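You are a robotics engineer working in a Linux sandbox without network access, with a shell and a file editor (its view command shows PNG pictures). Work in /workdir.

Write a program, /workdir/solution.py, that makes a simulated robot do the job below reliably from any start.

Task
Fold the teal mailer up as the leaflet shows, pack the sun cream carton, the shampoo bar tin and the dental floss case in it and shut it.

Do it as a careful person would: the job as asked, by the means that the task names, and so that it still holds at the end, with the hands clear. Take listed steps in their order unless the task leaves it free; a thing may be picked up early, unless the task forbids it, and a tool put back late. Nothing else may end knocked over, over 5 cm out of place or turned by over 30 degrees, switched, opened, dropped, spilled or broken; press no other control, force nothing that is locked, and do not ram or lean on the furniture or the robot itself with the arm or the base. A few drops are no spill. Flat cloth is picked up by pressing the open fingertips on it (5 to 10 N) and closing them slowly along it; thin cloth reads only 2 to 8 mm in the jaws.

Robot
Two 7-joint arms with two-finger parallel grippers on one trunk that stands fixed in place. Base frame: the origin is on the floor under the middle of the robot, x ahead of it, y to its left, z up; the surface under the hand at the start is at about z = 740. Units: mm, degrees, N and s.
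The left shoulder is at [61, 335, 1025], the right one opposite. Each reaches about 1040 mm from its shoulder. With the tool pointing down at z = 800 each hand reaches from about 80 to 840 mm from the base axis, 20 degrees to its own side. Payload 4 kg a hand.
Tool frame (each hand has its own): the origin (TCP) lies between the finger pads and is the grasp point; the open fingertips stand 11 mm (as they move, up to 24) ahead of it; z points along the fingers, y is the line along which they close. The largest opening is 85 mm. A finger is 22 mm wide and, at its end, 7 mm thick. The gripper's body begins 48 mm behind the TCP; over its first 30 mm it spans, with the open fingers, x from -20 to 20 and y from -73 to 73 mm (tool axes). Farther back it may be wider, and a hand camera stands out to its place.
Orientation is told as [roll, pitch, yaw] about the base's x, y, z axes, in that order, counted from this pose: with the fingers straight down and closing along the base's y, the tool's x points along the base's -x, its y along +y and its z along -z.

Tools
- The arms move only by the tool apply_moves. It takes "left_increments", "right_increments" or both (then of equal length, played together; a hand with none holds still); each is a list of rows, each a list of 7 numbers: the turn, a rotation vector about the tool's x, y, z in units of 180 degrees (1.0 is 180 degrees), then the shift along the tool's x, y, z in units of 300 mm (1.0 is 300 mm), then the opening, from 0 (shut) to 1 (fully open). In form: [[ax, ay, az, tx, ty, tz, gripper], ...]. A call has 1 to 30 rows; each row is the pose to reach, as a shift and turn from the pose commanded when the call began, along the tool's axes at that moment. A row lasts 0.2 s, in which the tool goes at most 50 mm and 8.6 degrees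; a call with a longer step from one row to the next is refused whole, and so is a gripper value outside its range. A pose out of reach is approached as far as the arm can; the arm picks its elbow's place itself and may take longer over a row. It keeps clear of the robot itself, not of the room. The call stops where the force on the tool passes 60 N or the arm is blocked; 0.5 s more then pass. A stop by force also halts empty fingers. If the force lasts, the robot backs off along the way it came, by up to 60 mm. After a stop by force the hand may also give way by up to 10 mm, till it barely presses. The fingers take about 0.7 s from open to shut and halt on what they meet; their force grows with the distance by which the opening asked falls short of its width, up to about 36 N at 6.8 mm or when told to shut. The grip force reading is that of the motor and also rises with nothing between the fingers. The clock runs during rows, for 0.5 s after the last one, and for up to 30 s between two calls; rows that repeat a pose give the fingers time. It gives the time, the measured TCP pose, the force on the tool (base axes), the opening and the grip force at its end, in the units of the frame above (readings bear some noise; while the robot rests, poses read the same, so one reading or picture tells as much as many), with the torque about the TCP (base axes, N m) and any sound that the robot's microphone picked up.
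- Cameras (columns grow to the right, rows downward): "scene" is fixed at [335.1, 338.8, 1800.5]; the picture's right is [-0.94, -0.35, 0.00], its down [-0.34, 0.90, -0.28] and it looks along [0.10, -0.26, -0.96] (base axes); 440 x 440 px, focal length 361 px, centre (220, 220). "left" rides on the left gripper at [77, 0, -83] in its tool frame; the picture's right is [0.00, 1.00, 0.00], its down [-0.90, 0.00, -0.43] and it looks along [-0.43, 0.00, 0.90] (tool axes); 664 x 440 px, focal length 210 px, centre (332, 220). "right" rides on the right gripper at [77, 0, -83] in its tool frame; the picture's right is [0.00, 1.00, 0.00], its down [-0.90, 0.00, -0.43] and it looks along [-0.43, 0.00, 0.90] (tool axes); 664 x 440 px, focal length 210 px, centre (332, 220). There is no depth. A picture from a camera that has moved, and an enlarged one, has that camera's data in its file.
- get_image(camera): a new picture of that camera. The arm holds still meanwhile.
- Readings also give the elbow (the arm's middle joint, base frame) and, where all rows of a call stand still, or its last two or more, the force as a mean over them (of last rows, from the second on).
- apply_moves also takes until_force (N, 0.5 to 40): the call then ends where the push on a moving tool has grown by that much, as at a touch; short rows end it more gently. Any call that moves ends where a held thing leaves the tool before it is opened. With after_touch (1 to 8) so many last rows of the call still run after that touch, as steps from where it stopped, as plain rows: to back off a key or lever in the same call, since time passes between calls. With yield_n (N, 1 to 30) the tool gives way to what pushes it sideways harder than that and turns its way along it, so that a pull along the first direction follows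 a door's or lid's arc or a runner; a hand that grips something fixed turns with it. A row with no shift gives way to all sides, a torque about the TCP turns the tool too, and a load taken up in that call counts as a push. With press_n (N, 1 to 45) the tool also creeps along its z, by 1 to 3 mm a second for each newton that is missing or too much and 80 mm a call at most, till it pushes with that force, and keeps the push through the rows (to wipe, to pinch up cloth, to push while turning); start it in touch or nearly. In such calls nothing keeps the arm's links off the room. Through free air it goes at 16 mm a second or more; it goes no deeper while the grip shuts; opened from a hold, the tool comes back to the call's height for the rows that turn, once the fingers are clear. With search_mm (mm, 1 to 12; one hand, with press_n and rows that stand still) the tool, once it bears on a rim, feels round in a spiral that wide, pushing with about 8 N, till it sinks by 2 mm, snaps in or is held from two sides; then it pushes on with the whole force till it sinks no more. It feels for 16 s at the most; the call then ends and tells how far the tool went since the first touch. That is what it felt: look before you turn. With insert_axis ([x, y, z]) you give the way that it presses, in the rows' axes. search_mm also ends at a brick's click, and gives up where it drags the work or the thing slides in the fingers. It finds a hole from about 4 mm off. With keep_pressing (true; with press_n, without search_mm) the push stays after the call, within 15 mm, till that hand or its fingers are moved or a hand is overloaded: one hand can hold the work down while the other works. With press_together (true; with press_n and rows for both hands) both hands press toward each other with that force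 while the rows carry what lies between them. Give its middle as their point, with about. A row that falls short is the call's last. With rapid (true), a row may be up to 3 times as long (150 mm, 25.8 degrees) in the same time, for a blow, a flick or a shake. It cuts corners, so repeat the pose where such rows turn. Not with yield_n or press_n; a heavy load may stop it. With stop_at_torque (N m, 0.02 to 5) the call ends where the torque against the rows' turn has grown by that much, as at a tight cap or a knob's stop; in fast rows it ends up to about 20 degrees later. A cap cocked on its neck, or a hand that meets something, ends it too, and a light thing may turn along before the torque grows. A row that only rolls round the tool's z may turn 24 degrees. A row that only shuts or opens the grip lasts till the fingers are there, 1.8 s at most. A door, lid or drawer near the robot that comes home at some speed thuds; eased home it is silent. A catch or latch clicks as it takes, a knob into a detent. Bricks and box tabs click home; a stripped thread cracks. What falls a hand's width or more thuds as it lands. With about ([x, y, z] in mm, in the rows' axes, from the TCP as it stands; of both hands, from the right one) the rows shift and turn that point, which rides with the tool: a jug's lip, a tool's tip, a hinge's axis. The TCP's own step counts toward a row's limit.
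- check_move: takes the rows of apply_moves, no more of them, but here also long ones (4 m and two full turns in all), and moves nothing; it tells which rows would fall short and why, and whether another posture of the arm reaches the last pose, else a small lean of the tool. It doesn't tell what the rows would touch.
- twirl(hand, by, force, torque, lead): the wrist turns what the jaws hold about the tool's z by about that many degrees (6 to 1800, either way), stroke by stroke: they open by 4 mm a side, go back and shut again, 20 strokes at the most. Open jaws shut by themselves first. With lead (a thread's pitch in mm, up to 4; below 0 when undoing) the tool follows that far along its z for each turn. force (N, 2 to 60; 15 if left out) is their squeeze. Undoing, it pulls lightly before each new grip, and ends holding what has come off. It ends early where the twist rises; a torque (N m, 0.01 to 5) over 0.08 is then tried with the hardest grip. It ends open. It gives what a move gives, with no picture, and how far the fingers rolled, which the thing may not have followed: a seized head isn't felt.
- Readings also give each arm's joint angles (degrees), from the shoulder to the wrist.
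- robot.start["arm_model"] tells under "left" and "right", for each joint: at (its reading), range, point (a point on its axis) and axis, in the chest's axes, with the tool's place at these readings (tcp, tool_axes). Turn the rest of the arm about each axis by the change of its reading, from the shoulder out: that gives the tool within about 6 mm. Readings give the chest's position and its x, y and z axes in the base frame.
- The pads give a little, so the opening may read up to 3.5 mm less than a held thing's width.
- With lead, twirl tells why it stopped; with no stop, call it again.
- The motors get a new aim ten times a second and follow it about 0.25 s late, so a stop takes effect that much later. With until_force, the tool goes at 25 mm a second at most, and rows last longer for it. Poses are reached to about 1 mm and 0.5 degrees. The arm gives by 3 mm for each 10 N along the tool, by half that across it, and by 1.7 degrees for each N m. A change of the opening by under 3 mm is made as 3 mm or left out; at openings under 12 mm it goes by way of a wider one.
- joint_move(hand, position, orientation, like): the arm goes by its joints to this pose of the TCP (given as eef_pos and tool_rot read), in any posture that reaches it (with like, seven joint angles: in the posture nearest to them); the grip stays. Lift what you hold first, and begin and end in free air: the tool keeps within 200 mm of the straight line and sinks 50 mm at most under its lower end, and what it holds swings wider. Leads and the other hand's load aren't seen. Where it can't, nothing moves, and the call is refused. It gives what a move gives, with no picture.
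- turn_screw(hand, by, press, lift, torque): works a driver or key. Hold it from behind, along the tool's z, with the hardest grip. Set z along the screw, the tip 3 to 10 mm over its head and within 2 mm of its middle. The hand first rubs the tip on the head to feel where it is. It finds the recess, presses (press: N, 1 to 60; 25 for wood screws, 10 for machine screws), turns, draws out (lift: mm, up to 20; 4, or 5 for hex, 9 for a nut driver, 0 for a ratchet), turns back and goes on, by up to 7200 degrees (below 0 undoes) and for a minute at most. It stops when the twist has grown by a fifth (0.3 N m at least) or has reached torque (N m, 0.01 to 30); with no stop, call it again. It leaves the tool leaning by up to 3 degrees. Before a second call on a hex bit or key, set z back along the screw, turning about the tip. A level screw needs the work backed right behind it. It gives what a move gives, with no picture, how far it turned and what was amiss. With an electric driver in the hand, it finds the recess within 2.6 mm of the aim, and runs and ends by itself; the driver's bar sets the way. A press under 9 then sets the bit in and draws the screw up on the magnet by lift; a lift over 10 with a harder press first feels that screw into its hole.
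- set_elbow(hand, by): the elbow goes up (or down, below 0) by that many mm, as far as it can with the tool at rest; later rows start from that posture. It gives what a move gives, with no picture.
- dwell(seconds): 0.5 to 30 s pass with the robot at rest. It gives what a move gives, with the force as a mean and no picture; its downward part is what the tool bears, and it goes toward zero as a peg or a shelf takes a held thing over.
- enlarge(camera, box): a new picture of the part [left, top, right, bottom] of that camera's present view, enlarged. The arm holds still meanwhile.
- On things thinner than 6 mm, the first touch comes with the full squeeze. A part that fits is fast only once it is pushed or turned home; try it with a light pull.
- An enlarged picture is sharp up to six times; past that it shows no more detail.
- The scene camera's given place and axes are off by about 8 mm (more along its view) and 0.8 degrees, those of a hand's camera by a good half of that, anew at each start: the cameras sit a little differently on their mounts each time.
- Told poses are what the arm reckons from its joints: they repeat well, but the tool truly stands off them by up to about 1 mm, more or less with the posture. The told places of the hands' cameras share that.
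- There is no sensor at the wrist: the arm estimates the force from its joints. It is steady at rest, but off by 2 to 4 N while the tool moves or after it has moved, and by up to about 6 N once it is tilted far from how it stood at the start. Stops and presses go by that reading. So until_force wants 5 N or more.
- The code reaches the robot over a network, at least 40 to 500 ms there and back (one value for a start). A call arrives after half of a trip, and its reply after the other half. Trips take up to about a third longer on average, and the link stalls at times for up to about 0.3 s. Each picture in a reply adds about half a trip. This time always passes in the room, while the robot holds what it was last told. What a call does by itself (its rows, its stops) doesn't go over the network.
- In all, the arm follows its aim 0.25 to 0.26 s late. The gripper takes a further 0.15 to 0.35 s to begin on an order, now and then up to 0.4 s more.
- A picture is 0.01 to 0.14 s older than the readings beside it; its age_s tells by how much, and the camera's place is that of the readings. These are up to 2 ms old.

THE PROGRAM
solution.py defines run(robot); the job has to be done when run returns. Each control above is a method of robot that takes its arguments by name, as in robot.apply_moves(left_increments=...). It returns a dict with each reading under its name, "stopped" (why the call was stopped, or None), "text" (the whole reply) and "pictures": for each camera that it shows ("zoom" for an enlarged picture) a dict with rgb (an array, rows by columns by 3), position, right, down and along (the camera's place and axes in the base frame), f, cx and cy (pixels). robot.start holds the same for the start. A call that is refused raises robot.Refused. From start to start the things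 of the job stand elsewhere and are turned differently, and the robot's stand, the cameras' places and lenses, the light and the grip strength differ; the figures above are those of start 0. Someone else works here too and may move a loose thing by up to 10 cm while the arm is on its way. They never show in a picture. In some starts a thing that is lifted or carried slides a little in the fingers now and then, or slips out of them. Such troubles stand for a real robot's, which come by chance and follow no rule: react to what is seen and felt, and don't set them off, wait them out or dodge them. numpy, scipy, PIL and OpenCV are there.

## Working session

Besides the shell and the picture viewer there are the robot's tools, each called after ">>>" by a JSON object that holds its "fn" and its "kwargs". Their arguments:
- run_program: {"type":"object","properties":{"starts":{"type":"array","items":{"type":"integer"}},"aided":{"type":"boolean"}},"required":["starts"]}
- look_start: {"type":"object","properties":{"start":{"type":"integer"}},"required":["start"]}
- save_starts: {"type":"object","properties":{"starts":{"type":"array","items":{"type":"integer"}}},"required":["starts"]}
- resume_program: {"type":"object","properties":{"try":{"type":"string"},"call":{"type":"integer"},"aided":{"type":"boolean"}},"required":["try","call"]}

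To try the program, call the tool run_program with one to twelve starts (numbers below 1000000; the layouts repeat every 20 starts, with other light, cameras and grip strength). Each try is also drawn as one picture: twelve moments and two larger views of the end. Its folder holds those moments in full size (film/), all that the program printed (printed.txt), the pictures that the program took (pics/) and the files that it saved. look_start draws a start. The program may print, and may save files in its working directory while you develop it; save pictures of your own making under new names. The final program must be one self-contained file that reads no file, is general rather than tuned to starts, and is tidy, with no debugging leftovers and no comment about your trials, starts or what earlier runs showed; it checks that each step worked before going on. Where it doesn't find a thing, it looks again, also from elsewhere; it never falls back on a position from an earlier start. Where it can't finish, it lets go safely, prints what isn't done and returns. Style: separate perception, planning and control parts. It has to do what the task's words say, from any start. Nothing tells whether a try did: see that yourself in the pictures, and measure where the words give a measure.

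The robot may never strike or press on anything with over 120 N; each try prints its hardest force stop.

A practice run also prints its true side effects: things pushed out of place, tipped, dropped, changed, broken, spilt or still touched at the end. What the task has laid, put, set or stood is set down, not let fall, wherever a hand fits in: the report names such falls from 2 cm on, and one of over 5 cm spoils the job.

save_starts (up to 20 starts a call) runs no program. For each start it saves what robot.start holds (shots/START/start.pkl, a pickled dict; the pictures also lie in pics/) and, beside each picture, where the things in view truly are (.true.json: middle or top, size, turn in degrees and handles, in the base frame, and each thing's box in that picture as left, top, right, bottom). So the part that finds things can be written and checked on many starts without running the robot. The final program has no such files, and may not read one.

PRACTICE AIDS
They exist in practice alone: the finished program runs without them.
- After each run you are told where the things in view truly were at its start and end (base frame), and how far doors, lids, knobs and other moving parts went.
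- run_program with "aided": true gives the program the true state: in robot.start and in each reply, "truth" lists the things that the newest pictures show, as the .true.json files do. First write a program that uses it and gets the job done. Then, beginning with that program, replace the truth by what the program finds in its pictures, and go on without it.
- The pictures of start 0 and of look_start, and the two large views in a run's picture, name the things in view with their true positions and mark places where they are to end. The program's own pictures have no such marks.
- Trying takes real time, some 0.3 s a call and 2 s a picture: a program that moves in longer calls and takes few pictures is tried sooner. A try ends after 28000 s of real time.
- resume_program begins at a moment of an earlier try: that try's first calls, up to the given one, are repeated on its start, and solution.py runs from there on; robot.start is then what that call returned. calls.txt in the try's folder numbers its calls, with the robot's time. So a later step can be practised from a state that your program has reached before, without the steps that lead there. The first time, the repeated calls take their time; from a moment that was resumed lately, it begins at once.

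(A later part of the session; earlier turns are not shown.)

```bash
cd /workdir && cat src/b_perception.py
```

```text
# ======================================================================================
# Perception: models are fitted to the outlines of coloured patches in the hands' pictures
# ======================================================================================

COARSE = 4   # pixels to a cell in the coarse search


class View:
    """A picture, white-balanced on the table, with the robot's own parts masked out."""

    def __init__(self, picture, side, robot_balls, mount_error):
        self.side = side
        self.focal, self.centre = picture["f"], np.array([picture["cx"], picture["cy"]]) - 0.5
        axes = np.column_stack([picture["right"], picture["down"], picture["along"]])
        self.told = pose(Rotation.from_matrix(axes).as_matrix(), picture["position"])
        self.remount(mount_error)
        rgb = cv2.GaussianBlur(np.asarray(picture["rgb"], np.float32), (0, 0), 0.7)
        self.size = np.array(rgb.shape[1::-1])
        self.free = self._free_of(robot_balls)
        self.rgb = rgb / self._table_colour(rgb)
        mask, strength = teal(*np.moveaxis(self.rgb, 2, 0))
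        self.teal, self.teal_strength = mask.astype(np.uint8), np.maximum(strength, 0)
        self.votes = cv2.resize((2.0 * self.teal - 1) * self.free, tuple(self.size // COARSE),
                                interpolation=cv2.INTER_AREA)

    def remount(self, error):
        """Correct the camera's told pose by a turn (3 angles) and a shift in its own axes."""
        self.camera = self.told @ pose(Rotation.from_rotvec(error[:3], degrees=True).as_matrix(), error[3:])
        self._to_camera = inverse(self.camera)

    def project(self, points):
        local = apply(self._to_camera, points)
        return self.centre + self.focal * local[..., :2] / np.maximum(local[..., 2:], 10.0)

    def on_plane(self, pixels, z):
        """Where the rays of these pixels meet a level plane."""
        flat = (np.asarray(pixels, float) - self.centre) / self.focal
        rays = np.concatenate([flat, np.ones_like(flat[..., :1])], axis=-1) @ self.camera[:3, :3].T
        return self.camera[:3, 3] + rays * (z - self.camera[2, 3]) / np.minimum(rays[..., 2:], -0.05)

    def _free_of(self, balls):
        free = np.ones(self.size[::-1], np.uint8)
        directions = np.array([[cos(a) * cos(b), sin(a) * cos(b), sin(b)]
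                               for a in range(0, 360, 45) for b in (-80, -40, 0, 40, 80)])
        for ball in balls:
            centre, radius = ball[:3], ball[3]
            if apply(self._to_camera, centre)[2] > radius:
                hull = cv2.convexHull(self.project(centre + radius * directions).astype(np.int32))
                cv2.fillConvexPoly(free, hull, 0)
        return cv2.erode(free, np.ones((7, 7), np.uint8))

    def _table_colour(self, rgb):
        pixels = rgb[self.free > 0][::5]
        top = pixels.max(axis=1)
        grey = pixels[(top - pixels.min(axis=1) < 0.33 * top) & (top > 0.4 * np.percentile(top, 95))]
        return np.median(grey if len(grey) > 100 else pixels, axis=0)


def sample(image, pixels):
    """Bilinear samples at an (n, m, 2) array of pixels; zero outside the picture."""
    return cv2.remap(image.astype(np.float32), pixels.astype(np.float32), None, cv2.INTER_LINEAR)


def excess(a, b):
    return (a - b) / (a + b + 0.08)


def teal(r, g, b):
    """Which pixels are teal, and a measure of it that falls off evenly across their border."""
    return (excess(g, r) > 0.19) & (excess(b, r) > 0.15), g - r


def patches(mask, least):
    """The outer contours of a mask's patches that cover at least so many pixels."""
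    contours, _ = cv2.findContours(mask.astype(np.uint8), cv2.RETR_EXTERNAL, cv2.CHAIN_APPROX_NONE)
    return [contour[:, 0] for contour in contours if cv2.contourArea(contour) >= least]


# ---- The mailer -----------------------------------------------------------------------

class Silhouette:
    """Both teal faces of every panel, with points along their borders."""

    def __init__(self, spacing=7.0):
        faces = [(index, np.array([(u, v, w) for u, v in panel.outline], float), normal)
                 for index, panel in enumerate(PANELS.values()) for w, normal in ((0, -W), (CARD, W))]
        self.panel = np.array([index for index, _, _ in faces])
        self.normals = np.array([normal for _, _, normal in faces])
        longest = max(len(corners) for _, corners, _ in faces)
        self.corners = np.array([np.pad(c, ((0, longest - len(c)), (0, 0)), "edge") for _, c, _ in faces])
        border = []
        for face, (_, corners, normal) in enumerate(faces):
            for a, b in zip(corners, np.roll(corners, -1, axis=0)):
                outward = unit(np.cross(b - a, normal))
                outward *= np.sign(outward @ (a - corners.mean(axis=0)))
                count = max(1, round(np.linalg.norm(b - a) / spacing))
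                border += [(face, a + (b - a) * (k + 0.5) / count, unit(b - a), outward) for k in range(count)]
        self.border_face, self.border, self.tangent, self.outward = map(np.array, zip(*border))

    def places(self, state):
        """Each face's place in the base frame."""
        return (frame_of(state) @ np.array(list(folded(state).values())))[self.panel]

    def border_points(self, places, chosen=slice(None), offset=0.0):
        places = places[self.border_face[chosen]]
        return np.einsum("nij,nj->ni", places[:, :3, :3], self.border[chosen] + offset) + places[:, :3, 3]

    def draw(self, places, view, scale=1):
        """The mailer's mask in a view, and which faces look toward the camera."""
        corners = np.einsum("fij,fnj->fni", places[:, :3, :3], self.corners) + places[:, None, :3, 3]
        normals = np.einsum("fij,fj->fi", places[:, :3, :3], self.normals)
        facing = np.sum(normals * (view.camera[:3, 3] - corners[:, 0]), axis=1) > 0
        mask = np.zeros(view.size[::-1] // scale, np.uint8)
        for polygon in (((view.project(corners[facing]) + 0.5) / scale - 0.5) * 16).astype(np.int32):
            cv2.fillConvexPoly(mask, polygon, 1, shift=4)
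        return mask, facing


MAILER = Silhouette()
Outline = namedtuple("Outline", "view chosen normals found expected")


def find_outline(state, view, reach):
    """Pair points of the model's silhouette with the teal border within `reach` pixels."""
    places = MAILER.places(state)
    drawn, facing = MAILER.draw(places, view)
    chosen = np.flatnonzero(facing[MAILER.border_face])
    pixels, ahead, beyond = (view.project(MAILER.border_points(places, chosen, offset))
                             for offset in (0.0, MAILER.tangent[chosen], MAILER.outward[chosen]))
    normals = (ahead - pixels)[:, ::-1] * [1, -1]
    normals /= np.linalg.norm(normals, axis=1, keepdims=True) + 1e-9
    normals *= np.where(np.sum(normals * (beyond - pixels), axis=1) < 0, -1, 1)[:, None]

    def across(image, offsets):
        return sample(image, pixels[:, None] + offsets[..., None] * normals[:, None])

    clear = (across(drawn, np.array([2.0, 4.0, 6.0])).max(axis=1) < 0.3) \
        & (across(view.free, np.array([-5.0, 0.0, 5.0])).min(axis=1) > 0.9)
    offsets = np.arange(-reach, reach + 1.0)
    inside = across(view.teal, offsets) > 0.5
    steps = inside[:, :-1] & ~inside[:, 1:] & (across(view.free, offsets)[:, 1:] > 0.9)
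    middles = offsets[:-1] + 0.5
    near = middles[np.argmin(np.where(steps, np.abs(middles), np.inf), axis=1)]
    fine = near[:, None] + np.arange(-3.0, 3.1, 0.5)
    fall = np.maximum(-np.diff(across(view.teal_strength, fine), axis=1), 0) ** 2 + 1e-12
    border = np.sum(fall * (fine[:, 1:] - 0.25), axis=1) / fall.sum(axis=1)
    good = clear & steps.any(axis=1)
    return Outline(view, chosen[good], normals[good], (pixels + border[:, None] * normals)[good], clear.sum())


def outline_errors(state, outlines):
    places = MAILER.places(state)
    return np.concatenate([np.sum(o.normals * (o.view.project(MAILER.border_points(places, o.chosen)) - o.found), axis=1)
                           for o in outlines])


def robust_step(errors_at, values, prior, spread, scale):
    """One Gauss-Newton step that discounts errors beyond `scale` and keeps near a prior."""
    errors = errors_at(values)
    slopes = np.column_stack([(errors_at(values + 0.05 * e) - errors) / 0.05 for e in np.eye(len(values))])
    step = np.zeros(len(values))
    for _ in range(4):
        weights = 0.3 / (1 + ((errors + slopes @ step) / scale) ** 2) ** 2
        step = np.linalg.solve(slopes.T @ (slopes * weights[:, None]) + np.diag(spread ** -2.0),
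                               (prior - values) / spread ** 2 - slopes.T @ (weights * errors))
    return values + step


def support(state, views):
    """The share of the silhouette that lies on the teal border."""
    outlines = [find_outline(state, view, 4) for view in views]
    close = np.sum(np.abs(outline_errors(state, outlines)) < 1.6)
    return close / (sum(o.expected for o in outlines) + 8)


def refine(state, spreads, views, reaches=(12, 8, 5, 4, 3)):
    """Fit the values named in `spreads` to the outlines, each within about its spread."""
    names = list(spreads)
    prior = values = np.array([state.get(name, 0.0) for name in names], float)
    for reach in reaches:
        outlines = [find_outline({**state, **dict(zip(names, values))}, view, reach) for view in views]
        values = robust_step(lambda x: outline_errors({**state, **dict(zip(names, x))}, outlines),
                             values, prior, np.array(list(spreads.values()), float), reach / 2.5)
    return {**state, **dict(zip(names, values))}


def calibrate(state, views):
    """Fit the flat mailer's place together with both cameras' mounting errors."""
    def unpack(x):
        mounts = {LEFT: x[3:9], RIGHT: x[9:15]}
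        for view in views:
            view.remount(mounts[view.side])
        return {**state, "x": x[0], "y": x[1], "yaw": x[2]}, mounts

    prior = values = np.array([state["x"], state["y"], state["yaw"]] + [0.0] * 12)
    spread = np.array([50, 50, 20] + [0.4, 0.4, 0.4, 4, 4, 4] * 2)
    for reach in (12, 8, 6, 4, 3, 3):
        outlines = [find_outline(unpack(values)[0], view, reach) for view in views]
        values = robust_step(lambda x: outline_errors(unpack(x)[0], outlines),
                             values, prior, spread, reach / 2.5)
    return unpack(values)


def overlap(state, views):
    """Teal cells that the model covers, less the others that it covers."""
    places = MAILER.places(state)
    return sum(view.votes[MAILER.draw(places, view, COARSE)[0] > 0].sum() for view in views)


def slide_into_place(state, views, strides=(32, 16, 8)):
    """Shift and turn the model, in ever shorter strides, while its overlap grows."""
    best = overlap(state, views)
    for stride in strides:
        for _ in range(8):
            trials = [{**state, name: state[name] + sign * size}
                      for name, size in (("x", stride), ("y", stride), ("yaw", stride / 3)) for sign in (1, -1)]
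            scores = [overlap(trial, views) for trial in trials]
            if max(scores) <= best:
                break
            best, state = max(scores), trials[int(np.argmax(scores))]
    return state


def swing_into_place(state, creases, views):
    """Give each of these creases the angle that overlaps best, if that is clearly another."""
    for name in creases:
        trials = [{**state, name: float(angle)} for angle in range(-30, 121, 10)]
        scores = [overlap(trial, views) for trial in trials]
        if max(scores) > overlap(state, views) + 10:
            state = trials[int(np.argmax(scores))]
    return state


def fit_mailer(state, views, doubtful=()):
    """The mailer's state and its support, starting from a guess; `doubtful` creases may be far off."""
    spreads = {"x": 30, "y": 30, "yaw": 10}
    spreads.update({name: 3 for name in PANELS if state.get(name)})
    spreads.update({name: 8 for name in doubtful})
    rough = state
    for _ in range(2 if doubtful else 1):
        rough = swing_into_place(slide_into_place(rough, views), doubtful, views)
    fits = [refine(start, spreads, views) for start in (state, rough)]
    supports = [support(fit, views) for fit in fits]
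    best = int(supports[1] > supports[0] + 0.01)
    return fits[best], supports[best]


def find_mailer(state, views, doubtful=()):
    """Like fit_mailer, but from any place: starts at each view's largest teal patch."""
    starts = []
    for view in views:
        found = patches(view.teal & view.free, 1500)
        if found:
            middle = view.on_plane(max(found, key=cv2.contourArea), TABLE + 20).mean(axis=0)
            starts += [{**state, "x": middle[0] - 60 * cos(yaw), "y": middle[1] - 60 * sin(yaw), "yaw": float(yaw)}
                       for yaw in range(-150, 181, 30)]
    if not starts:
        return state, 0.0
    starts.sort(key=lambda start: -overlap(start, views))
    rough = max((slide_into_place(start, views) for start in starts[:4]), key=lambda s: overlap(s, views))
    return fit_mailer(rough, views, doubtful)


def find_table_edge(views, y):
    """The x of the table's front edge near this y: where the grey top ends in something darker."""
    xs, found = np.arange(420.0, 150.0, -1.0), []
    lines = np.stack(np.broadcast_arrays(xs, y + np.arange(-400.0, 401.0, 10.0)[:, None], TABLE), axis=-1)
    for view in views:
        pixels = view.project(lines)
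        for rgb, free in zip(sample(view.rgb, pixels), sample(view.free, pixels)):
            light = rgb.min(axis=1)
            grey = (light > 0.85 * rgb.max(axis=1)) & (light > 0.45)
            for i in np.flatnonzero(grey[12:-12] & (light[18:-6] < 0.6 * light[12:-12])) + 12:
                if grey[i - 12:i].all() and free[i - 12:i + 12].min() > 0.9 and rgb[i + 9, 1] < 0.7 * light[i]:
                    fall = np.maximum(-np.diff(light[i - 2:i + 12]), 0) ** 2
                    found.append(fall @ (xs[i - 2:i + 11] - 0.5) / fall.sum())
                    break
    found = np.array(found)
    agreeing = max((found[np.abs(found - x) < 4] for x in found), key=len, default=[])
    return float(np.median(agreeing)) if len(agreeing) >= 20 else None


# ---- The things to pack ---------------------------------------------------------------

BOARD = 6.0   # height of the board's floor


def purple(r, g, b):
    return excess(b, g)


def orange(r, g, b):
    return excess(r, g) * (g > b)


def white(r, g, b):
    """Whiteness; the green band across the floss case, unlike larger teal patches, counts as white."""
    green = (excess(g, r) > 0.08).astype(np.uint8)
    _, labels, stats, _ = cv2.connectedComponentsWithStats(green)
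    band = (green > 0) & (stats[labels, cv2.CC_STAT_AREA] < 1200)
    light = np.minimum(np.minimum(r, g), b)
    return np.where(band, cv2.dilate(light, np.ones((11, 11))), light)


# size: length, width, height; levels: thresholds on its colour; contrast: how far that stands out
Item = namedtuple("Item", "name size round colour levels contrast")
TIN = Item("shampoo bar tin", (53, 53, 19), True, purple, (0.08, 0.13, 0.18, 0.23), 0.12)
FLOSS = Item("dental floss case", (50, 44, 17), False, white, 0.35 * 1.13 ** np.arange(14), 0.14)
CARTON = Item("sun cream carton", (105, 36, 21), False, orange, (0.09, 0.12, 0.145, 0.17, 0.195, 0.22), 0.05)

# centre: x, y; heading: of its long side; size: as it lies; floor: height of what it lies on
Sighting = namedtuple("Sighting", "centre heading size floor misfit")


def floor_height(colours):
    """The height of what a thing lies on, told by the colours around it."""
    r, g, b = colours.T
    if np.mean(teal(r, g, b)[0]) > 0.5:
        return CARD
    return BOARD if np.mean(excess(r, b) > 0.12) > 0.5 else 0.0


def sight_item(item, view):
    """All patches that have the item's colour and the size of one of its faces, best first."""
    strength = item.colour(*np.moveaxis(view.rgb, 2, 0))
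    length, width, height = item.size
    ways_to_lie = ((length, width, height, 0.0), (length, height, width, 0.15), (width, height, length, 0.25))
    sightings = []
    for level in item.levels:
        mask = cv2.morphologyEx((strength > level).astype(np.uint8) & view.free, cv2.MORPH_OPEN, np.ones((3, 3)))
        for contour in patches(mask, 120):
            hull = cv2.convexHull(contour)[:, 0]
            if cv2.contourArea(hull) > 30000:
                continue
            inside = cv2.fillConvexPoly(np.zeros_like(mask), hull, 1)
            ring = cv2.dilate(inside, np.ones((11, 11))) > cv2.dilate(inside, np.ones((5, 5)))
            if np.median(strength[inside > 0]) - np.median(strength[ring]) < item.contrast:
                continue
            floor = floor_height(view.rgb[ring])
            for *size, oddness in ways_to_lie:
                outline = view.on_plane(hull, TABLE + floor + size[2])[:, :2].astype(np.float32)
                centre, (a, b), angle = cv2.minAreaRect(outline)
                fill = cv2.contourArea(outline) / (a * b) / (np.pi / 4 if item.round and not oddness else 1)
                misfit = abs(np.log(max(a, b) / size[0])) + abs(np.log(min(a, b) / size[1])) + abs(1 - fill) + oddness
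                sightings.append(Sighting(np.array(centre), angle + 90 * (b > a), tuple(size), floor, misfit))
    return sorted((s for s in sightings if s.misfit < 0.65), key=lambda s: s.misfit)


class Eyes:
    """Takes pictures with the hands' cameras and keeps their calibration."""

    SHOULDER = {LEFT: (61, 335, 1025), RIGHT: (61, -335, 1025)}

    def __init__(self, arms):
        self.arms = arms
        self.mounts = {side: np.zeros(6) for side in HAND}

    def view(self, side):
        balls = []
        for arm in HAND:
            tool = self.arms.tool(arm)
            joints = [self.SHOULDER[arm], self.arms.read(arm, "elbow"), apply(tool, -WRIST * W)]
            balls += [gripper_balls(tool, self.arms.width(arm)), chain([(*p, 58) for p in joints], 8)]
        return View(self.arms.picture(side), side, np.vstack(balls), self.mounts[side])
```

```bash
cd /workdir && cat src/c_plan.py src/d_control.py dev/x1.py dev/lib.py
```

```text
# ======================================================================================
# Planning: hand paths, as lists of waypoints
# ======================================================================================

Way = namedtuple("Way", "tool gap")   # the TCP's pose and the opening (None keeps it)


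def difference(start, end):
    """Shift and rotation vector (degrees) from one pose to another, in the first one's axes."""
    change = inverse(start) @ end
    return change[:3, 3], Rotation.from_matrix(change[:3, :3]).as_rotvec(degrees=True)


def between(start, end, share):
    offset, spin = difference(start.tool, end.tool)
    change = pose(Rotation.from_rotvec(spin * share, degrees=True).as_matrix(), offset * share)
    return Way(start.tool @ change, start.gap + (end.gap - start.gap) * share)


def placed(frame, path):
    return [Way(frame @ way.tool, way.gap) for way in path]


def pointing(along, camera):
    """Tool axes with the fingers along one direction and the camera toward another."""
    z = unit(along)
    x = unit(camera - z * (camera @ z))
    return np.column_stack([x, np.cross(z, x), z])


def slanting(toward, degrees):
    """A direction that leans this far from straight down."""
    return unit(toward) * sin(degrees) - W * cos(degrees)


def at(point, axes, gap=None, ahead=0.0):
    """The waypoint that has `point` this far ahead of the TCP."""
    return Way(pose(axes, np.asarray(point, float) - ahead * axes[:, 2]), gap)


def lookout(x, y, height, heading, lean):
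    """A waypoint above the table, with the fingers leaning toward the camera's heading."""
    toward = np.array([cos(heading), sin(heading), 0])
    return at([x, y, TABLE + height], pointing(slanting(toward, lean), slanting(toward, lean + 90)), OPEN)


HOME = {LEFT: lookout(450, 480, 260, -90, 45), RIGHT: lookout(450, -130, 260, 90, 45)}
SURVEY = {LEFT: [lookout(500, 270, 310, -150, 12), lookout(430, 190, 310, 20, 0)],
          RIGHT: [lookout(450, 70, 300, 150, 12), lookout(420, 60, 300, -20, 0)]}
HOME_POSTURE = {LEFT: [-68, 46, -48, 78, -7, 88, 116], RIGHT: [-43, 33, -59, 108, -22, 48, 95]}


# ======================================================================================
# Control
# ======================================================================================

class Mishap(Exception):
    """A step did not go as planned."""


class Arms:
    """Moves the two hands through waypoints given in the base frame."""

    ROWS_PER_CALL = 30
    TURN_PER_ROW = 8.0

    def __init__(self, robot):
        self.robot = robot
        self.reading = robot.start
        self.clicks = 0
        self.aim = {side: Way(self.tool(side), min(OPEN, self.width(side))) for side in HAND}

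    def read(self, side, name):
        return np.array(self.reading[f"{HAND[side]}_{name}"], float)

    def tool(self, side):
        rotation = Rotation.from_euler("xyz", self.read(side, "tool_rot"), degrees=True).as_matrix()
        return pose(rotation @ TOOL_AT_REST, self.read(side, "eef_pos"))

    def width(self, side):
        return float(self.read(side, "width"))

    def force(self, side):
        return self.read(side, "mean force" if f"{HAND[side]}_mean force" in self.reading else "wrist_force")

    def _note(self, reply):
        self.reading = reply
        self.clicks += str(reply.get("heard", "")).count("click")

    def _resync(self, side):
        self.aim[side] = Way(self.tool(side), self.aim[side].gap)

    def picture(self, side):
        return self.robot.get_image(camera=HAND[side])["pictures"][HAND[side]]

    def wait(self, seconds):
        self._note(self.robot.dwell(seconds=seconds))

    def jump(self, side, way, like):
        """Go by the joints, through free air, into a posture near the given one."""
        rpy = Rotation.from_matrix(way.tool[:3, :3] @ TOOL_AT_REST).as_euler("xyz", degrees=True)
        self._note(self.robot.joint_move(hand=HAND[side], position=way.tool[:3, 3].tolist(),
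                                         orientation=rpy.tolist(), like=list(like)))
        self._resync(side)

    def _rows(self, paths, step):
        """Cut paths of equally many waypoints into rows that are short enough to play."""
        rows, last = [], {side: self.aim[side] for side in paths}
        for ways in zip(*paths.values()):
            goals = {side: Way(way.tool, last[side].gap if way.gap is None else way.gap)
                     for side, way in zip(paths, ways)}
            count = 1
            for side, goal in goals.items():
                offset, spin = difference(last[side].tool, goal.tool)
                count = max(count, np.linalg.norm(offset) / step, np.linalg.norm(spin) / self.TURN_PER_ROW)
            count = int(np.ceil(count))
            rows += [{side: between(last[side], goals[side], (k + 1) / count) for side in paths}
                     for k in range(count)]
            last = goals
        return rows

    def _play(self, rows, **options):
        increments = {}
        for side in rows[0]:
            steps = [(*difference(self.aim[side].tool, row[side].tool), row[side].gap) for row in rows]
            increments[f"{HAND[side]}_increments"] = [
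                [*(spin / 180).tolist(), *(offset / 300).tolist(), float(np.clip(gap / OPEN, 0, 1))]
                for offset, spin, gap in steps]
        self._note(self.robot.apply_moves(**increments, **options))
        self.aim.update(rows[-1])
        return self.reading["stopped"]

    def move_both(self, paths, step=45.0, settle=0):
        """Play paths ({side: waypoints}) together, `step` mm a row at most."""
        rows = self._rows(paths, step)
        rows += rows[-1:] * settle
        for first in range(0, len(rows), self.ROWS_PER_CALL):
            stopped = self._play(rows[first:first + self.ROWS_PER_CALL])
            if stopped:
                raise Mishap(stopped)

    def move(self, side, path, step=45.0, settle=0):
        self.move_both({side: path}, step, settle)

    def grip(self, side, gap, settle=2):
        self.move(side, [Way(self.aim[side].tool, gap)], settle=settle)
        return self.width(side)

import pickle
def run(robot):
    arms=Arms(robot); T={}
    for t in robot.start['truth']: T[t['name']]=t
    rec=[]
    def shot(side,tag):
        r=robot.get_image(camera=HAND[side])
        for t in r['truth']: T[t['name']]=t
        rec.append((tag,side,dict(r['pictures'][HAND[side]]),{k:v for k,v in arms.reading.items() if k[:4] in('left','righ')}))
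        print(tag,arms.read(side,'joint angles').round(),np.linalg.norm(arms.tool(side)-arms.aim[side].tool).round(),file=open('log.txt','a'))
    for side in HAND: arms.jump(side,HOME[side],HOME_POSTURE[side])
    for side in HAND:
        shot(side,'cal')
        for w in SURVEY[side]: arms.move(side,[w]); shot(side,'cal')
        arms.move(side,[HOME[side]])
    b=np.array(T['shampoo bar tin']['centre'])
    for w in (lookout(b[0],b[1]-20,300,90,10),lookout(b[0],b[1],150,120,0)):
        arms.move(RIGHT,[w]); shot(RIGHT,'items')
    pickle.dump((rec,T),open('rec.pkl','wb'))
import glob,pickle,sys,time
from PIL import Image
def load(parts='abc'):
    g=sys._getframe(1).f_globals
    for f in sorted(glob.glob('/workdir/src/[%s]_*.py'%parts)): exec(compile(open(f).read(),f,'exec'),g)
```

```bash
cd /workdir && cat dev/st.py
```

```text
EDGE={3:222,6:207,0:222,8:285,4:315,19:210,1:250,16:265}
def pull(x,edge):
    xg=max(336,edge+139.5-28)
    a0=np.degrees(np.arctan2(x.M[1,0],x.M[0,0])); o=x.o.copy(); M=x.M
    g=np.array([xg,o[1]+55*np.sin(np.radians(a0)),740])
    d={s:x.W([0,s*215,0])[0]-xg for s in (1,-1)}
    e={s:1 if (d[1]+d[-1])/2+.74*(d[s]-d[-s])/2>0 else -1 for s in d}
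    R={s:aim(lean(0,s,14),[0,-s,0]) for s in (1,-1)}
    for s in R: x.home(HAND[s],(np.array([450,s*300+80,1000.]),R[s]))
    for w,st in ((80,45),(12,30),(2.6,4)): x.move(**{HAND[s]:G(x,[e[s]*85,s*212,w],R[s],24,0) for s in R},step=st)
    x.log('down %s'%e); W={s:[] for s in R}
    for f in np.linspace(0,1,7):
        x.o=o+(g-o)*f; x.M=rot([0,0,1],a0*(1-f))
        for s in R: W[s].append(G(x,[e[s]*71,s*212,2.6],R[s],24))
    x.move(**{HAND[s]:W[s] for s in R},step=12,astep=3,hold=2); x.log('pulled')
    x.move(**{HAND[s]:[G(x,[e[s]*80,s*212,6],R[s],24),G(x,[e[s]*80,s*215,120],R[s],24)] for s in R}); x.log('up')
def front(x,top=148,v=-40):
    RL=aim(lean(1,.8,45),[0,0,1])
    zl=lean(-1,0,12)
    def lp(u,w,zl=zl):
        R=aim(zl,[-1,0,0]); return G(x,np.array([u,v,w])+11*R[:,0],R,24)
    def arc(a,r=52):
        a=np.radians(a); return lp(-66.5-r*np.cos(a)-1.5*np.sin(a),1.5+r*np.sin(a)-1.5*np.cos(a),DOWN)
    x.move(left=G(x,[45,v+10,40],RL,24),right=lp(-148,60),step=45)
    x.mv('left',G(x,[45,v+10,13],RL,24)); x.press('left',32); x.log('press')
    x.mv('right',[lp(-143,8),lp(-138,-20),lp(-130,-20)]+[lp(u,w) for u,w in [(-129,-8),(-127,2),(-122,10),(-115,20),(-105,28),(-92,35)]],hold=1); x.log('arc')
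    x.mv('right',[arc(a) for a in list(range(90,top,10))+[top]],hold=2); x.log('push')
    x.upd(x.robot.dwell(seconds=5)); x.log('held')
    x.mv('right',[arc(a) for a in range(top,79,-10)]+[lp(-100,55,DOWN),lp(-100,130,DOWN)],hold=1); x.log('rel')
    x.mv('left',[G(x,[55,v+20,60],RL,24),G(x,[60,230,200],aim(lean(0,1,30),[1,0,0]),24)],step=45); x.log('away')
def holdR(s): return aim(lean(0,s,22),[0,-s,0])
def hold_pose(x,s,g=None,up=0):
    R=holdR(s); return G(x,np.array([-66.5,s*48,58])-R[:,2]*up,R,0,g)
def hold(x,s):
    h=HAND[s]
    x.mv(h,[hold_pose(x,s,.6,70),hold_pose(x,s,.6)],step=40); x.grip(h,0,2); x.log('hold',[h])
def carry(x,s,o,a=0):
    x.o=np.array([o[0],o[1],740.]); x.M=rot([0,0,1],a)
    x.mv(HAND[s],hold_pose(x,s),step=20,hold=1); x.log('carried',[HAND[s]])
def rolled(s,rho,pitch=0,pv=263):
    """box turned up on side s about the other side's edge, then pitched back about the front hinge"""
    Q=rot([s,0,0],rho); c=np.array([0,-s*pv,0]); t=c-Q@c
    Pq=rot([0,1,0],pitch); f=np.array([-66.5,0,1.5])
    return (Q,t),(Q@Pq,Q@(f-Pq@f)+t)
def back(x,top=145):
    RH=holdR(-1); ph=np.array([-66.5,-48,58]); f=np.array([-66.5,0,1.5])
    def both(rho,B,L,Gw,g,out=0,fr=0):
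        (Q,t),(Q2,t2)=rolled(1,rho,.44*rho)
        Fq=rot([0,1,0],fr)
        R,tt=blank({'B':B,'Lid':L,'lG':Gw})['lG']
        return G(x,Q@(Fq@(ph-f)+f)+t,Q@Fq@RH),G(x,Q2@(R@[213,148+out,1.5]+tt)+t2,Q2@R@aim([0,-1,0],[1,0,0]),0,g)
    def play(L,**kw): x.move(right=[a for a,b in L],left=[b for a,b in L],**kw)
    a,b=both(18,0,0,0,.7,70)
    x.mv('left',(b[0]+[0,0,60],b[1],.7),step=45)
    x.mv('right',a,step=10,hold=1); x.log('rolled')
    x.mv('left',[b,both(18,0,0,0,.7)[1]]); x.grip('left',0,2); x.log('wing')
    play([both(18*(1-k),40*k,8*min(1,3*k),10*k,0) for k in np.linspace(0,1,7)[1:]],hold=1); x.log('40')
    play([both(0,B,8*(90-B)/50,10*(90-B)/50,0) for B in range(50,91,10)],hold=1); x.log('90')
    play([both(0,B,(90-B)*.9,0,0,fr=-10*(B-90)/40) for B in range(100,131,10)],hold=1); x.log('130')
    play([both(0,B,(90-B)*.9,0,0,fr=-10) for B in (138,top)],hold=2); x.log('top')
    x.upd(x.robot.dwell(seconds=5)); x.log('held')
    play([both(0,B,-25+(B-85)/(top-85)*((90-top)*.9+25),0,0) for B in np.linspace(top,85,7)],hold=1); x.log('back')
    x.grip('left',.7,2); x.mv('left',both(0,85,-25,0,.7,80)[1]); x.log('let go')
def ear(x,s,e,phi=160,w=40):
    h=HAND[s]
    def at(a,b,g):
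        R=aim(side(s,np.interp(b,[140,150,190],[15,20,30])),[0,0,1])
        return G(x,[e*(66.5-(a-g/2)),s*b,w],R,tipz(g),g/85)
    x.mv(h,[at(-48,200,85),at(-48,148,85)],step=45)
    arc=[at(-15,148,85),at(15,146,85),at(34,131,85),at(44,107,85),at(40,84,85),at(33,67,70)]
    g=45*np.tan(np.radians(180-phi))+3
    x.mv(h,arc,step=15); x.log('ear swept',[h])
    x.mv(h,[at(24,60,36),at(g-1.5,60,g)],step=5,hold=3); x.log('ear squeezed',[h])
    x.mv(h,[at(48,62,49.5),at(48,112,51),at(48,190,85)],step=15); x.log('ear done',[h])
def finger(x,s,b,w,el,g,u=0,cmd=None):
    """inner fingertip at (b,w)"""
    R=aim(side(s,el),[1,0,0]); e=np.radians(el)
    return G(x,[u,s*(b+g/2*np.sin(e)),w-g/2*np.cos(e)],R,tipz(g),g/85 if cmd is None else cmd)
def roll_pose(x,s,rho,pv):
    (Q,t),_=rolled(s,rho,0,pv); return G(x,Q@np.array([-66.5,-s*48,58])+t,Q@holdR(-s))
def park(x,s,g=None):
    return G(x,[0,s*270,200],aim(lean(0,s,35),[0,-s,0]),0,g)
def release(x,s):
    h=HAND[s]; x.grip(h,.5,2); x.mv(h,[hold_pose(x,s,.5,90),park(x,s,.5)],step=45); x.log('released',[h])
def grab(x,s):
    h=HAND[s]; x.mv(h,[park(x,s,.6),hold_pose(x,s,.6,90),hold_pose(x,s,.6)],step=45); x.grip(h,0,2); x.log('hold',[h])
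def wall_up(x,s,p,u=0):
    a=np.radians(p); return finger(x,s,108.5+123*np.cos(a)+6*np.sin(a),1.5+123*np.sin(a)-6*np.cos(a),max(25,p-40),0,u)
def lift_wall(x,s,roll):
    h,o=HAND[s],HAND[-s]; f=lambda *a,**k:finger(x,s,*a,**k)
    x.mv(h,[f(280,130,25,0),f(295,75,25,0)],step=45)
    x.mv(o,roll(1),step=10); x.mv(h,[f(270,58,25,0),f(215,58,25,0)] if s<0 else [f(270,45,20,0),f(215,45,20,0)]); x.log('under')
    x.mv(o,roll(0),step=10); x.log('down')
    x.mv(h,[wall_up(x,s,p) for p in (35,50,65,78,90)],step=15); x.log('90',[h])
def earpress(x,s):
    h=HAND[s]; R=aim(DOWN,[0,-s,0]); g=76
    def at(B,dw=0):
        p=on({'B':B},'B',66.5+67.4,0,1.5+32); return G(x,[p[0]-g/2,s*107,p[2]+dw],R,tipz(g),g/85)
    x.mv(h,[at(66,90),at(66,8)],step=45)
    x.mv(h,[at(66,0),at(72,-1.5),at(78,-2),at(83,-2),at(87,-2)],step=5,hold=2); x.log('earpress')
def roll_wall(x,s,u=-8):
    h=HAND[s]; f=lambda *a,**k:finger(x,s,*a,u=u,**k)
    x.mv(h,[f(88,120,55,20),f(74,112,60,55)],step=10); x.log('a45')
    x.mv(h,[f(62,95,66,64),f(57,79,70,61)],step=10); x.log('a90')
    x.mv(h,[f(58,64,75,56),f(63,52,80,49)],step=6); x.log('a120')
    x.mv(h,[f(75,36,90,36),f(75,7,90,36)],step=6); x.log('low')
    x.mv(h,[f(86,7,90,25)],step=5,hold=2); x.log('a170')
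    x.mv(h,[f(100,7,90,10,cmd=0)],step=4,hold=4); x.log('shut')
    x.grip(h,.5,3); x.mv(h,[f(84,100,90,42)]); x.log('open')
def seat(x,s,n=15):
    h=HAND[s]; R=aim(DOWN,[1,0,0])
    x.mv(h,[G(x,[-8,s*104,100],R,24,0)],hold=1); x.mv(h,[G(x,[-8,s*104,80],R,24,0)])
    for w in (74,71,68): x.mv(h,[G(x,[-8,s*104,w],R,24,0)],step=3,hold=2); x.log('seat',[h])
    x.mv(h,[G(x,[-8,s*104,110],R,24,0)]); x.log('seated',[h])
```

```bash
cd /workdir && cat dev/st2.py dev/e18.py
```

```text
def PP(x,ang,n,p,R,d=0.,g=None):
    Rp,t=blank(ang)[n]; return G(x,Rp@np.array(p,float)+t,Rp@R,d,g)
ITEMS=[('shampoo bar tin',53,19,(-23,27)),('dental floss case',50,17,(31,27)),('sun cream carton',36,21,(4,-38))]
def pack(x):
    h='right'; Rb=aim(DOWN,[-1,0,0])
    for n,wd,ht_,(u,v) in ITEMS:
        t=x.th[n]; c=np.array(t['centre'],float); P(t)
        yaw={'shampoo bar tin':0,'dental floss case':t['yaw'],'sun cream carton':t['yaw']}[n]
        yaw=(yaw+140)%180-140; R=rot([0,0,1],yaw)@Rb; g=(wd+24)/85
        z=746+7+tipz(wd)
        x.mv(h,[(np.array([c[0],c[1],930]),R,g),(np.array([c[0],c[1],z]),R,g)],step=45); x.grip(h,0,2); x.log('gripped',[h])
        x.mv(h,[(np.array([c[0],c[1],880]),R),G(x,[u,v,125],Rb,24),G(x,[u,v,30],Rb,tipz(wd))],step=40)
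        x.mv(h,G(x,[u,v,10],Rb,tipz(wd)),step=8,hold=1); x.log('down',[h]); x.grip(h,(wd+9)/85,2); x.log('open',[h])
        x.mv(h,G(x,[u,v,125],Rb,24),step=40); x.log('up',[h])
def tuck(x,s,top=112,L=-22,el=35):
    h=HAND[s]; e=np.radians(el); z=np.array([-np.sin(e),-s*np.cos(e),0]); R=aim(z,[1,0,0]); p=np.array([268.6+45,s*74,1.5])
    at=lambda T,g,out=0:PP(x,{'B':89,'Lid':L,'T':T},'T',p-z*out,R,0,g)
    x.mv(h,[at(0,.7,90),at(0,.7)],step=45); x.grip(h,0,2); x.log('tuck',[h])
    x.mv(h,[at(T,0) for T in np.linspace(0,top,15)[1:]],hold=2); x.log('top')
    x.mv(h,[at(T,0) for T in np.linspace(top,60,7)[1:]]); x.grip(h,.35,1); x.mv(h,at(60,.35,90)); x.log('let go',[h])
def wing(x,s,phi=150,L=-18,r=62):
    h=HAND[s]; e=np.radians(15); R=aim([-np.sin(e),-s*np.cos(e),0],[1,0,0])
    def at(a,b,g): return PP(x,{'B':89,'Lid':L},'Lid',[138.7+r,s*(97.3+b),1.5+a-g/2],R,tipz(g),g/85)
    x.mv(h,[at(-40,120,85),at(-40,52,85)],step=45)
    for p in [(-10,52,85),(22,48,85),(42,32,85),(50,4,85)]: x.mv(h,at(*p),step=15); x.log('wing',[h])
    x.mv(h,[at(44,-21,85),at(35,-38,70)],step=15); x.log('wing swept',[h])
    g=45*np.tan(np.radians(180-phi))+3
    x.mv(h,[at(g-1.5,-45,g)],step=5,hold=3); x.log('wing squeezed',[h])
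    x.mv(h,[at(48,-43,55),at(48,7,57),at(48,85,85)],step=15); x.log('wing done',[h])
def shut(x):
    ang=lambda L,T=0:{'B':90,'Lid':L,'T':T}
    def A(L,r=55,gap=0,off=0,back=0):
        up=on(ang(L),'Lid',138.7+r,0,-off); low=np.array([68+gap,0,45]); c=up-low; g=min(np.linalg.norm(c),84)
        e=max(np.radians(10),np.arctan2(-c[0],c[2])); R=aim([-np.cos(e),0,-np.sin(e)],[0,-1,0]); n=np.array([-np.sin(e),0,np.cos(e)])
        return G(x,up-n*g/2,R,tipz(g)+back,g/85)
    e=np.radians(15); RB=aim([np.cos(e),0,-np.sin(e)],[0,0,1]); gb=60
    def Bp(u,w): return G(x,np.array([u,0,w])+11*RB[:,0],RB,tipz(gb),gb/85)
    def onT(L,T,r=50): p=on(ang(L,T),'T',268.6+r,0,0); return Bp(p[0],p[2])
    up=lambda a,h:(a[0]+[0,0,h],)+a[1:]
    x.move(left=[up(A(-24,back=90),80),A(-24,back=90),A(-24,back=15)],right=[Bp(-150,130),Bp(-130,50),Bp(-80,40)],step=45); x.mv('right',Bp(-73.7,40),step=5)
    for L in (-10,10,25,40,54): x.mv('left',A(L,gap=3),step=8); x.log('lid')
    x.mv('left',A(55),hold=1); x.log('lid')
    x.mv('right',[Bp(-135,50),Bp(-135,150),onT(54,45)],step=30); x.log('B up')
    for T in (70,90,110): x.mv('right',onT(54,T),step=8); x.log('T')
    x.move(left=A(58),right=Bp(-57,84),step=5); x.log('58')
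    x.move(left=A(63),right=Bp(-59,83),step=3); x.log('63'); x.move(left=A(69),right=Bp(-64,83),step=3); x.log('69')
    x.mv('right',[Bp(-110,90),Bp(-130,130)]); x.log('B away')
    x.mv('left',[A(80,gap=2),A(90,gap=2)],step=5); x.log('90'); x.mv('left',[A(90,gap=2,off=-5)],step=3,hold=3); x.log('pressed')
    x.upd(x.robot.dwell(seconds=5))
    x.mv('left',[A(90,gap=2,back=100)],step=20); x.log('off')
EDGES=[222,250,255,222,315,250,207,235,285,290,270,300,300,240,270,245,265,285,295,210]
XY=[(355,145),(427,112),(430,208),(399,183),(474,240),(402,168),(366,186),(402,225),(448,259),(448,204),(441,236),(431,229),(455,180),(422,194),(403,198),(387,108),(391,260),(421,118),(443,238),(391,73)]
def obst(x,rows):
    for h in rows:
        best=(99,)
        for i,r in enumerate(rows[h]):
            p,rad,_=hand_pts(r[:2],r[2]*85)
            for n in x.obs:
                t=x.th.get(n)
                if not t: continue
                q=np.abs((p-t['centre'])@rot([0,0,1],t['yaw']))-np.array(t['size'])/2
                best=min(best,((np.linalg.norm(np.maximum(q,0),axis=1)-rad).min(),n,i))
        if best[0]<15 and not (n0:=best[1]=='toiletry board' and len(x.obs)==1): P('  !obst',h,'%.0f %s row %d'%best)
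_cr=checkrows
def checkrows(x,rows): _cr(x,rows); obst(x,rows)
def relook(x,tag,name=None):
    for h in ('left','right'): fix(x,h)
    x.look(); x.log(tag); x.setframe()
    if name:
        x.zoom(name,(20,0,50),300)
        for h in ('left','right'): x.look(name+'_'+h,h)
def fix(x,h):
    q=x.q(h)
    if q[5]<-15 or abs(q[4])>100 or abs(q[2])>100: P('rehome',h,q); x.home(h,x.cmd[h])
def run(robot):
    x=X(robot); x.setframe(); x.obs=['toiletry board','sun cream carton','shampoo bar tin','dental floss case']
    k=int(np.argmin(np.linalg.norm(np.array(XY)-x.o[:2],axis=1))); edge=EDGES[k]
    pull(x,edge); relook(x,'pulled')
    front(x); relook(x,'front')
    hold(x,-1); carry(x,-1,(max(400,edge+150),260),12); x.look(); x.log()
    back(x); ear(x,1,1); ear(x,1,-1); x.mv('left',park(x,1),step=45)
    carry(x,-1,(440,300),0); release(x,-1); relook(x,'ears l','s1'); grab(x,1)
    ear(x,-1,1); ear(x,-1,-1)
    lift_wall(x,-1,lambda k:roll_pose(x,-1,14*k,263))
    x.mv('right',[wall_up(x,-1,p) for p in (70,50,35)]+[finger(x,-1,290,80,25,0),finger(x,-1,290,170,30,0)],step=30); x.log('lifted')
    release(x,1); relook(x,'ears r','s2'); grab(x,-1); earpress(x,1); release(x,-1)
    x.mv('right',[finger(x,-1,290,170,30,0),finger(x,-1,280,70,25,0),wall_up(x,-1,30)],step=45)
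    x.mv('right',[wall_up(x,-1,p,-8) for p in (35,50,65,78,90)],step=15); x.log('90')
    roll_wall(x,-1); x.mv('left',[(x.cmd['left'][0]+[0,0,80],x.cmd['left'][1]),park(x,1,.5)])
    seat(x,-1); x.mv('right',park(x,-1,.6),step=45); relook(x,'wall r','s3')
    grab(x,-1); carry(x,-1,(440,240),0); lift_wall(x,1,lambda k:roll_pose(x,1,10*k,110)); roll_wall(x,1); seat(x,1)
    x.mv('left',park(x,1,.6),step=45); carry(x,-1,(450,130),0); release(x,-1); relook(x,'wall l','s4'); x.obs=x.obs[:1]
    pack(x); x.mv('right',park(x,-1,.6),step=45); relook(x,'packed','s5')
    grab(x,1); tuck(x,-1); wing(x,-1); x.mv('right',park(x,-1,.6),step=45); release(x,1); grab(x,-1); wing(x,1)
    x.mv('left',(np.array([450,490,950.]),x.cmd['left'][1]),step=45)
    for a in (30,60,90): carry(x,-1,(450,140),a)
    x.grip('right',.5,2); x.mv('right',[hold_pose(x,-1,.5,90),(np.array([450,-110,980.]),aim(side(-1,40),[0,0,1]))],step=45)
    relook(x,'turned','s6'); shut(x); relook(x,'shut','s7'); x.upd(x.robot.dwell(seconds=10)); x.log('later')
```

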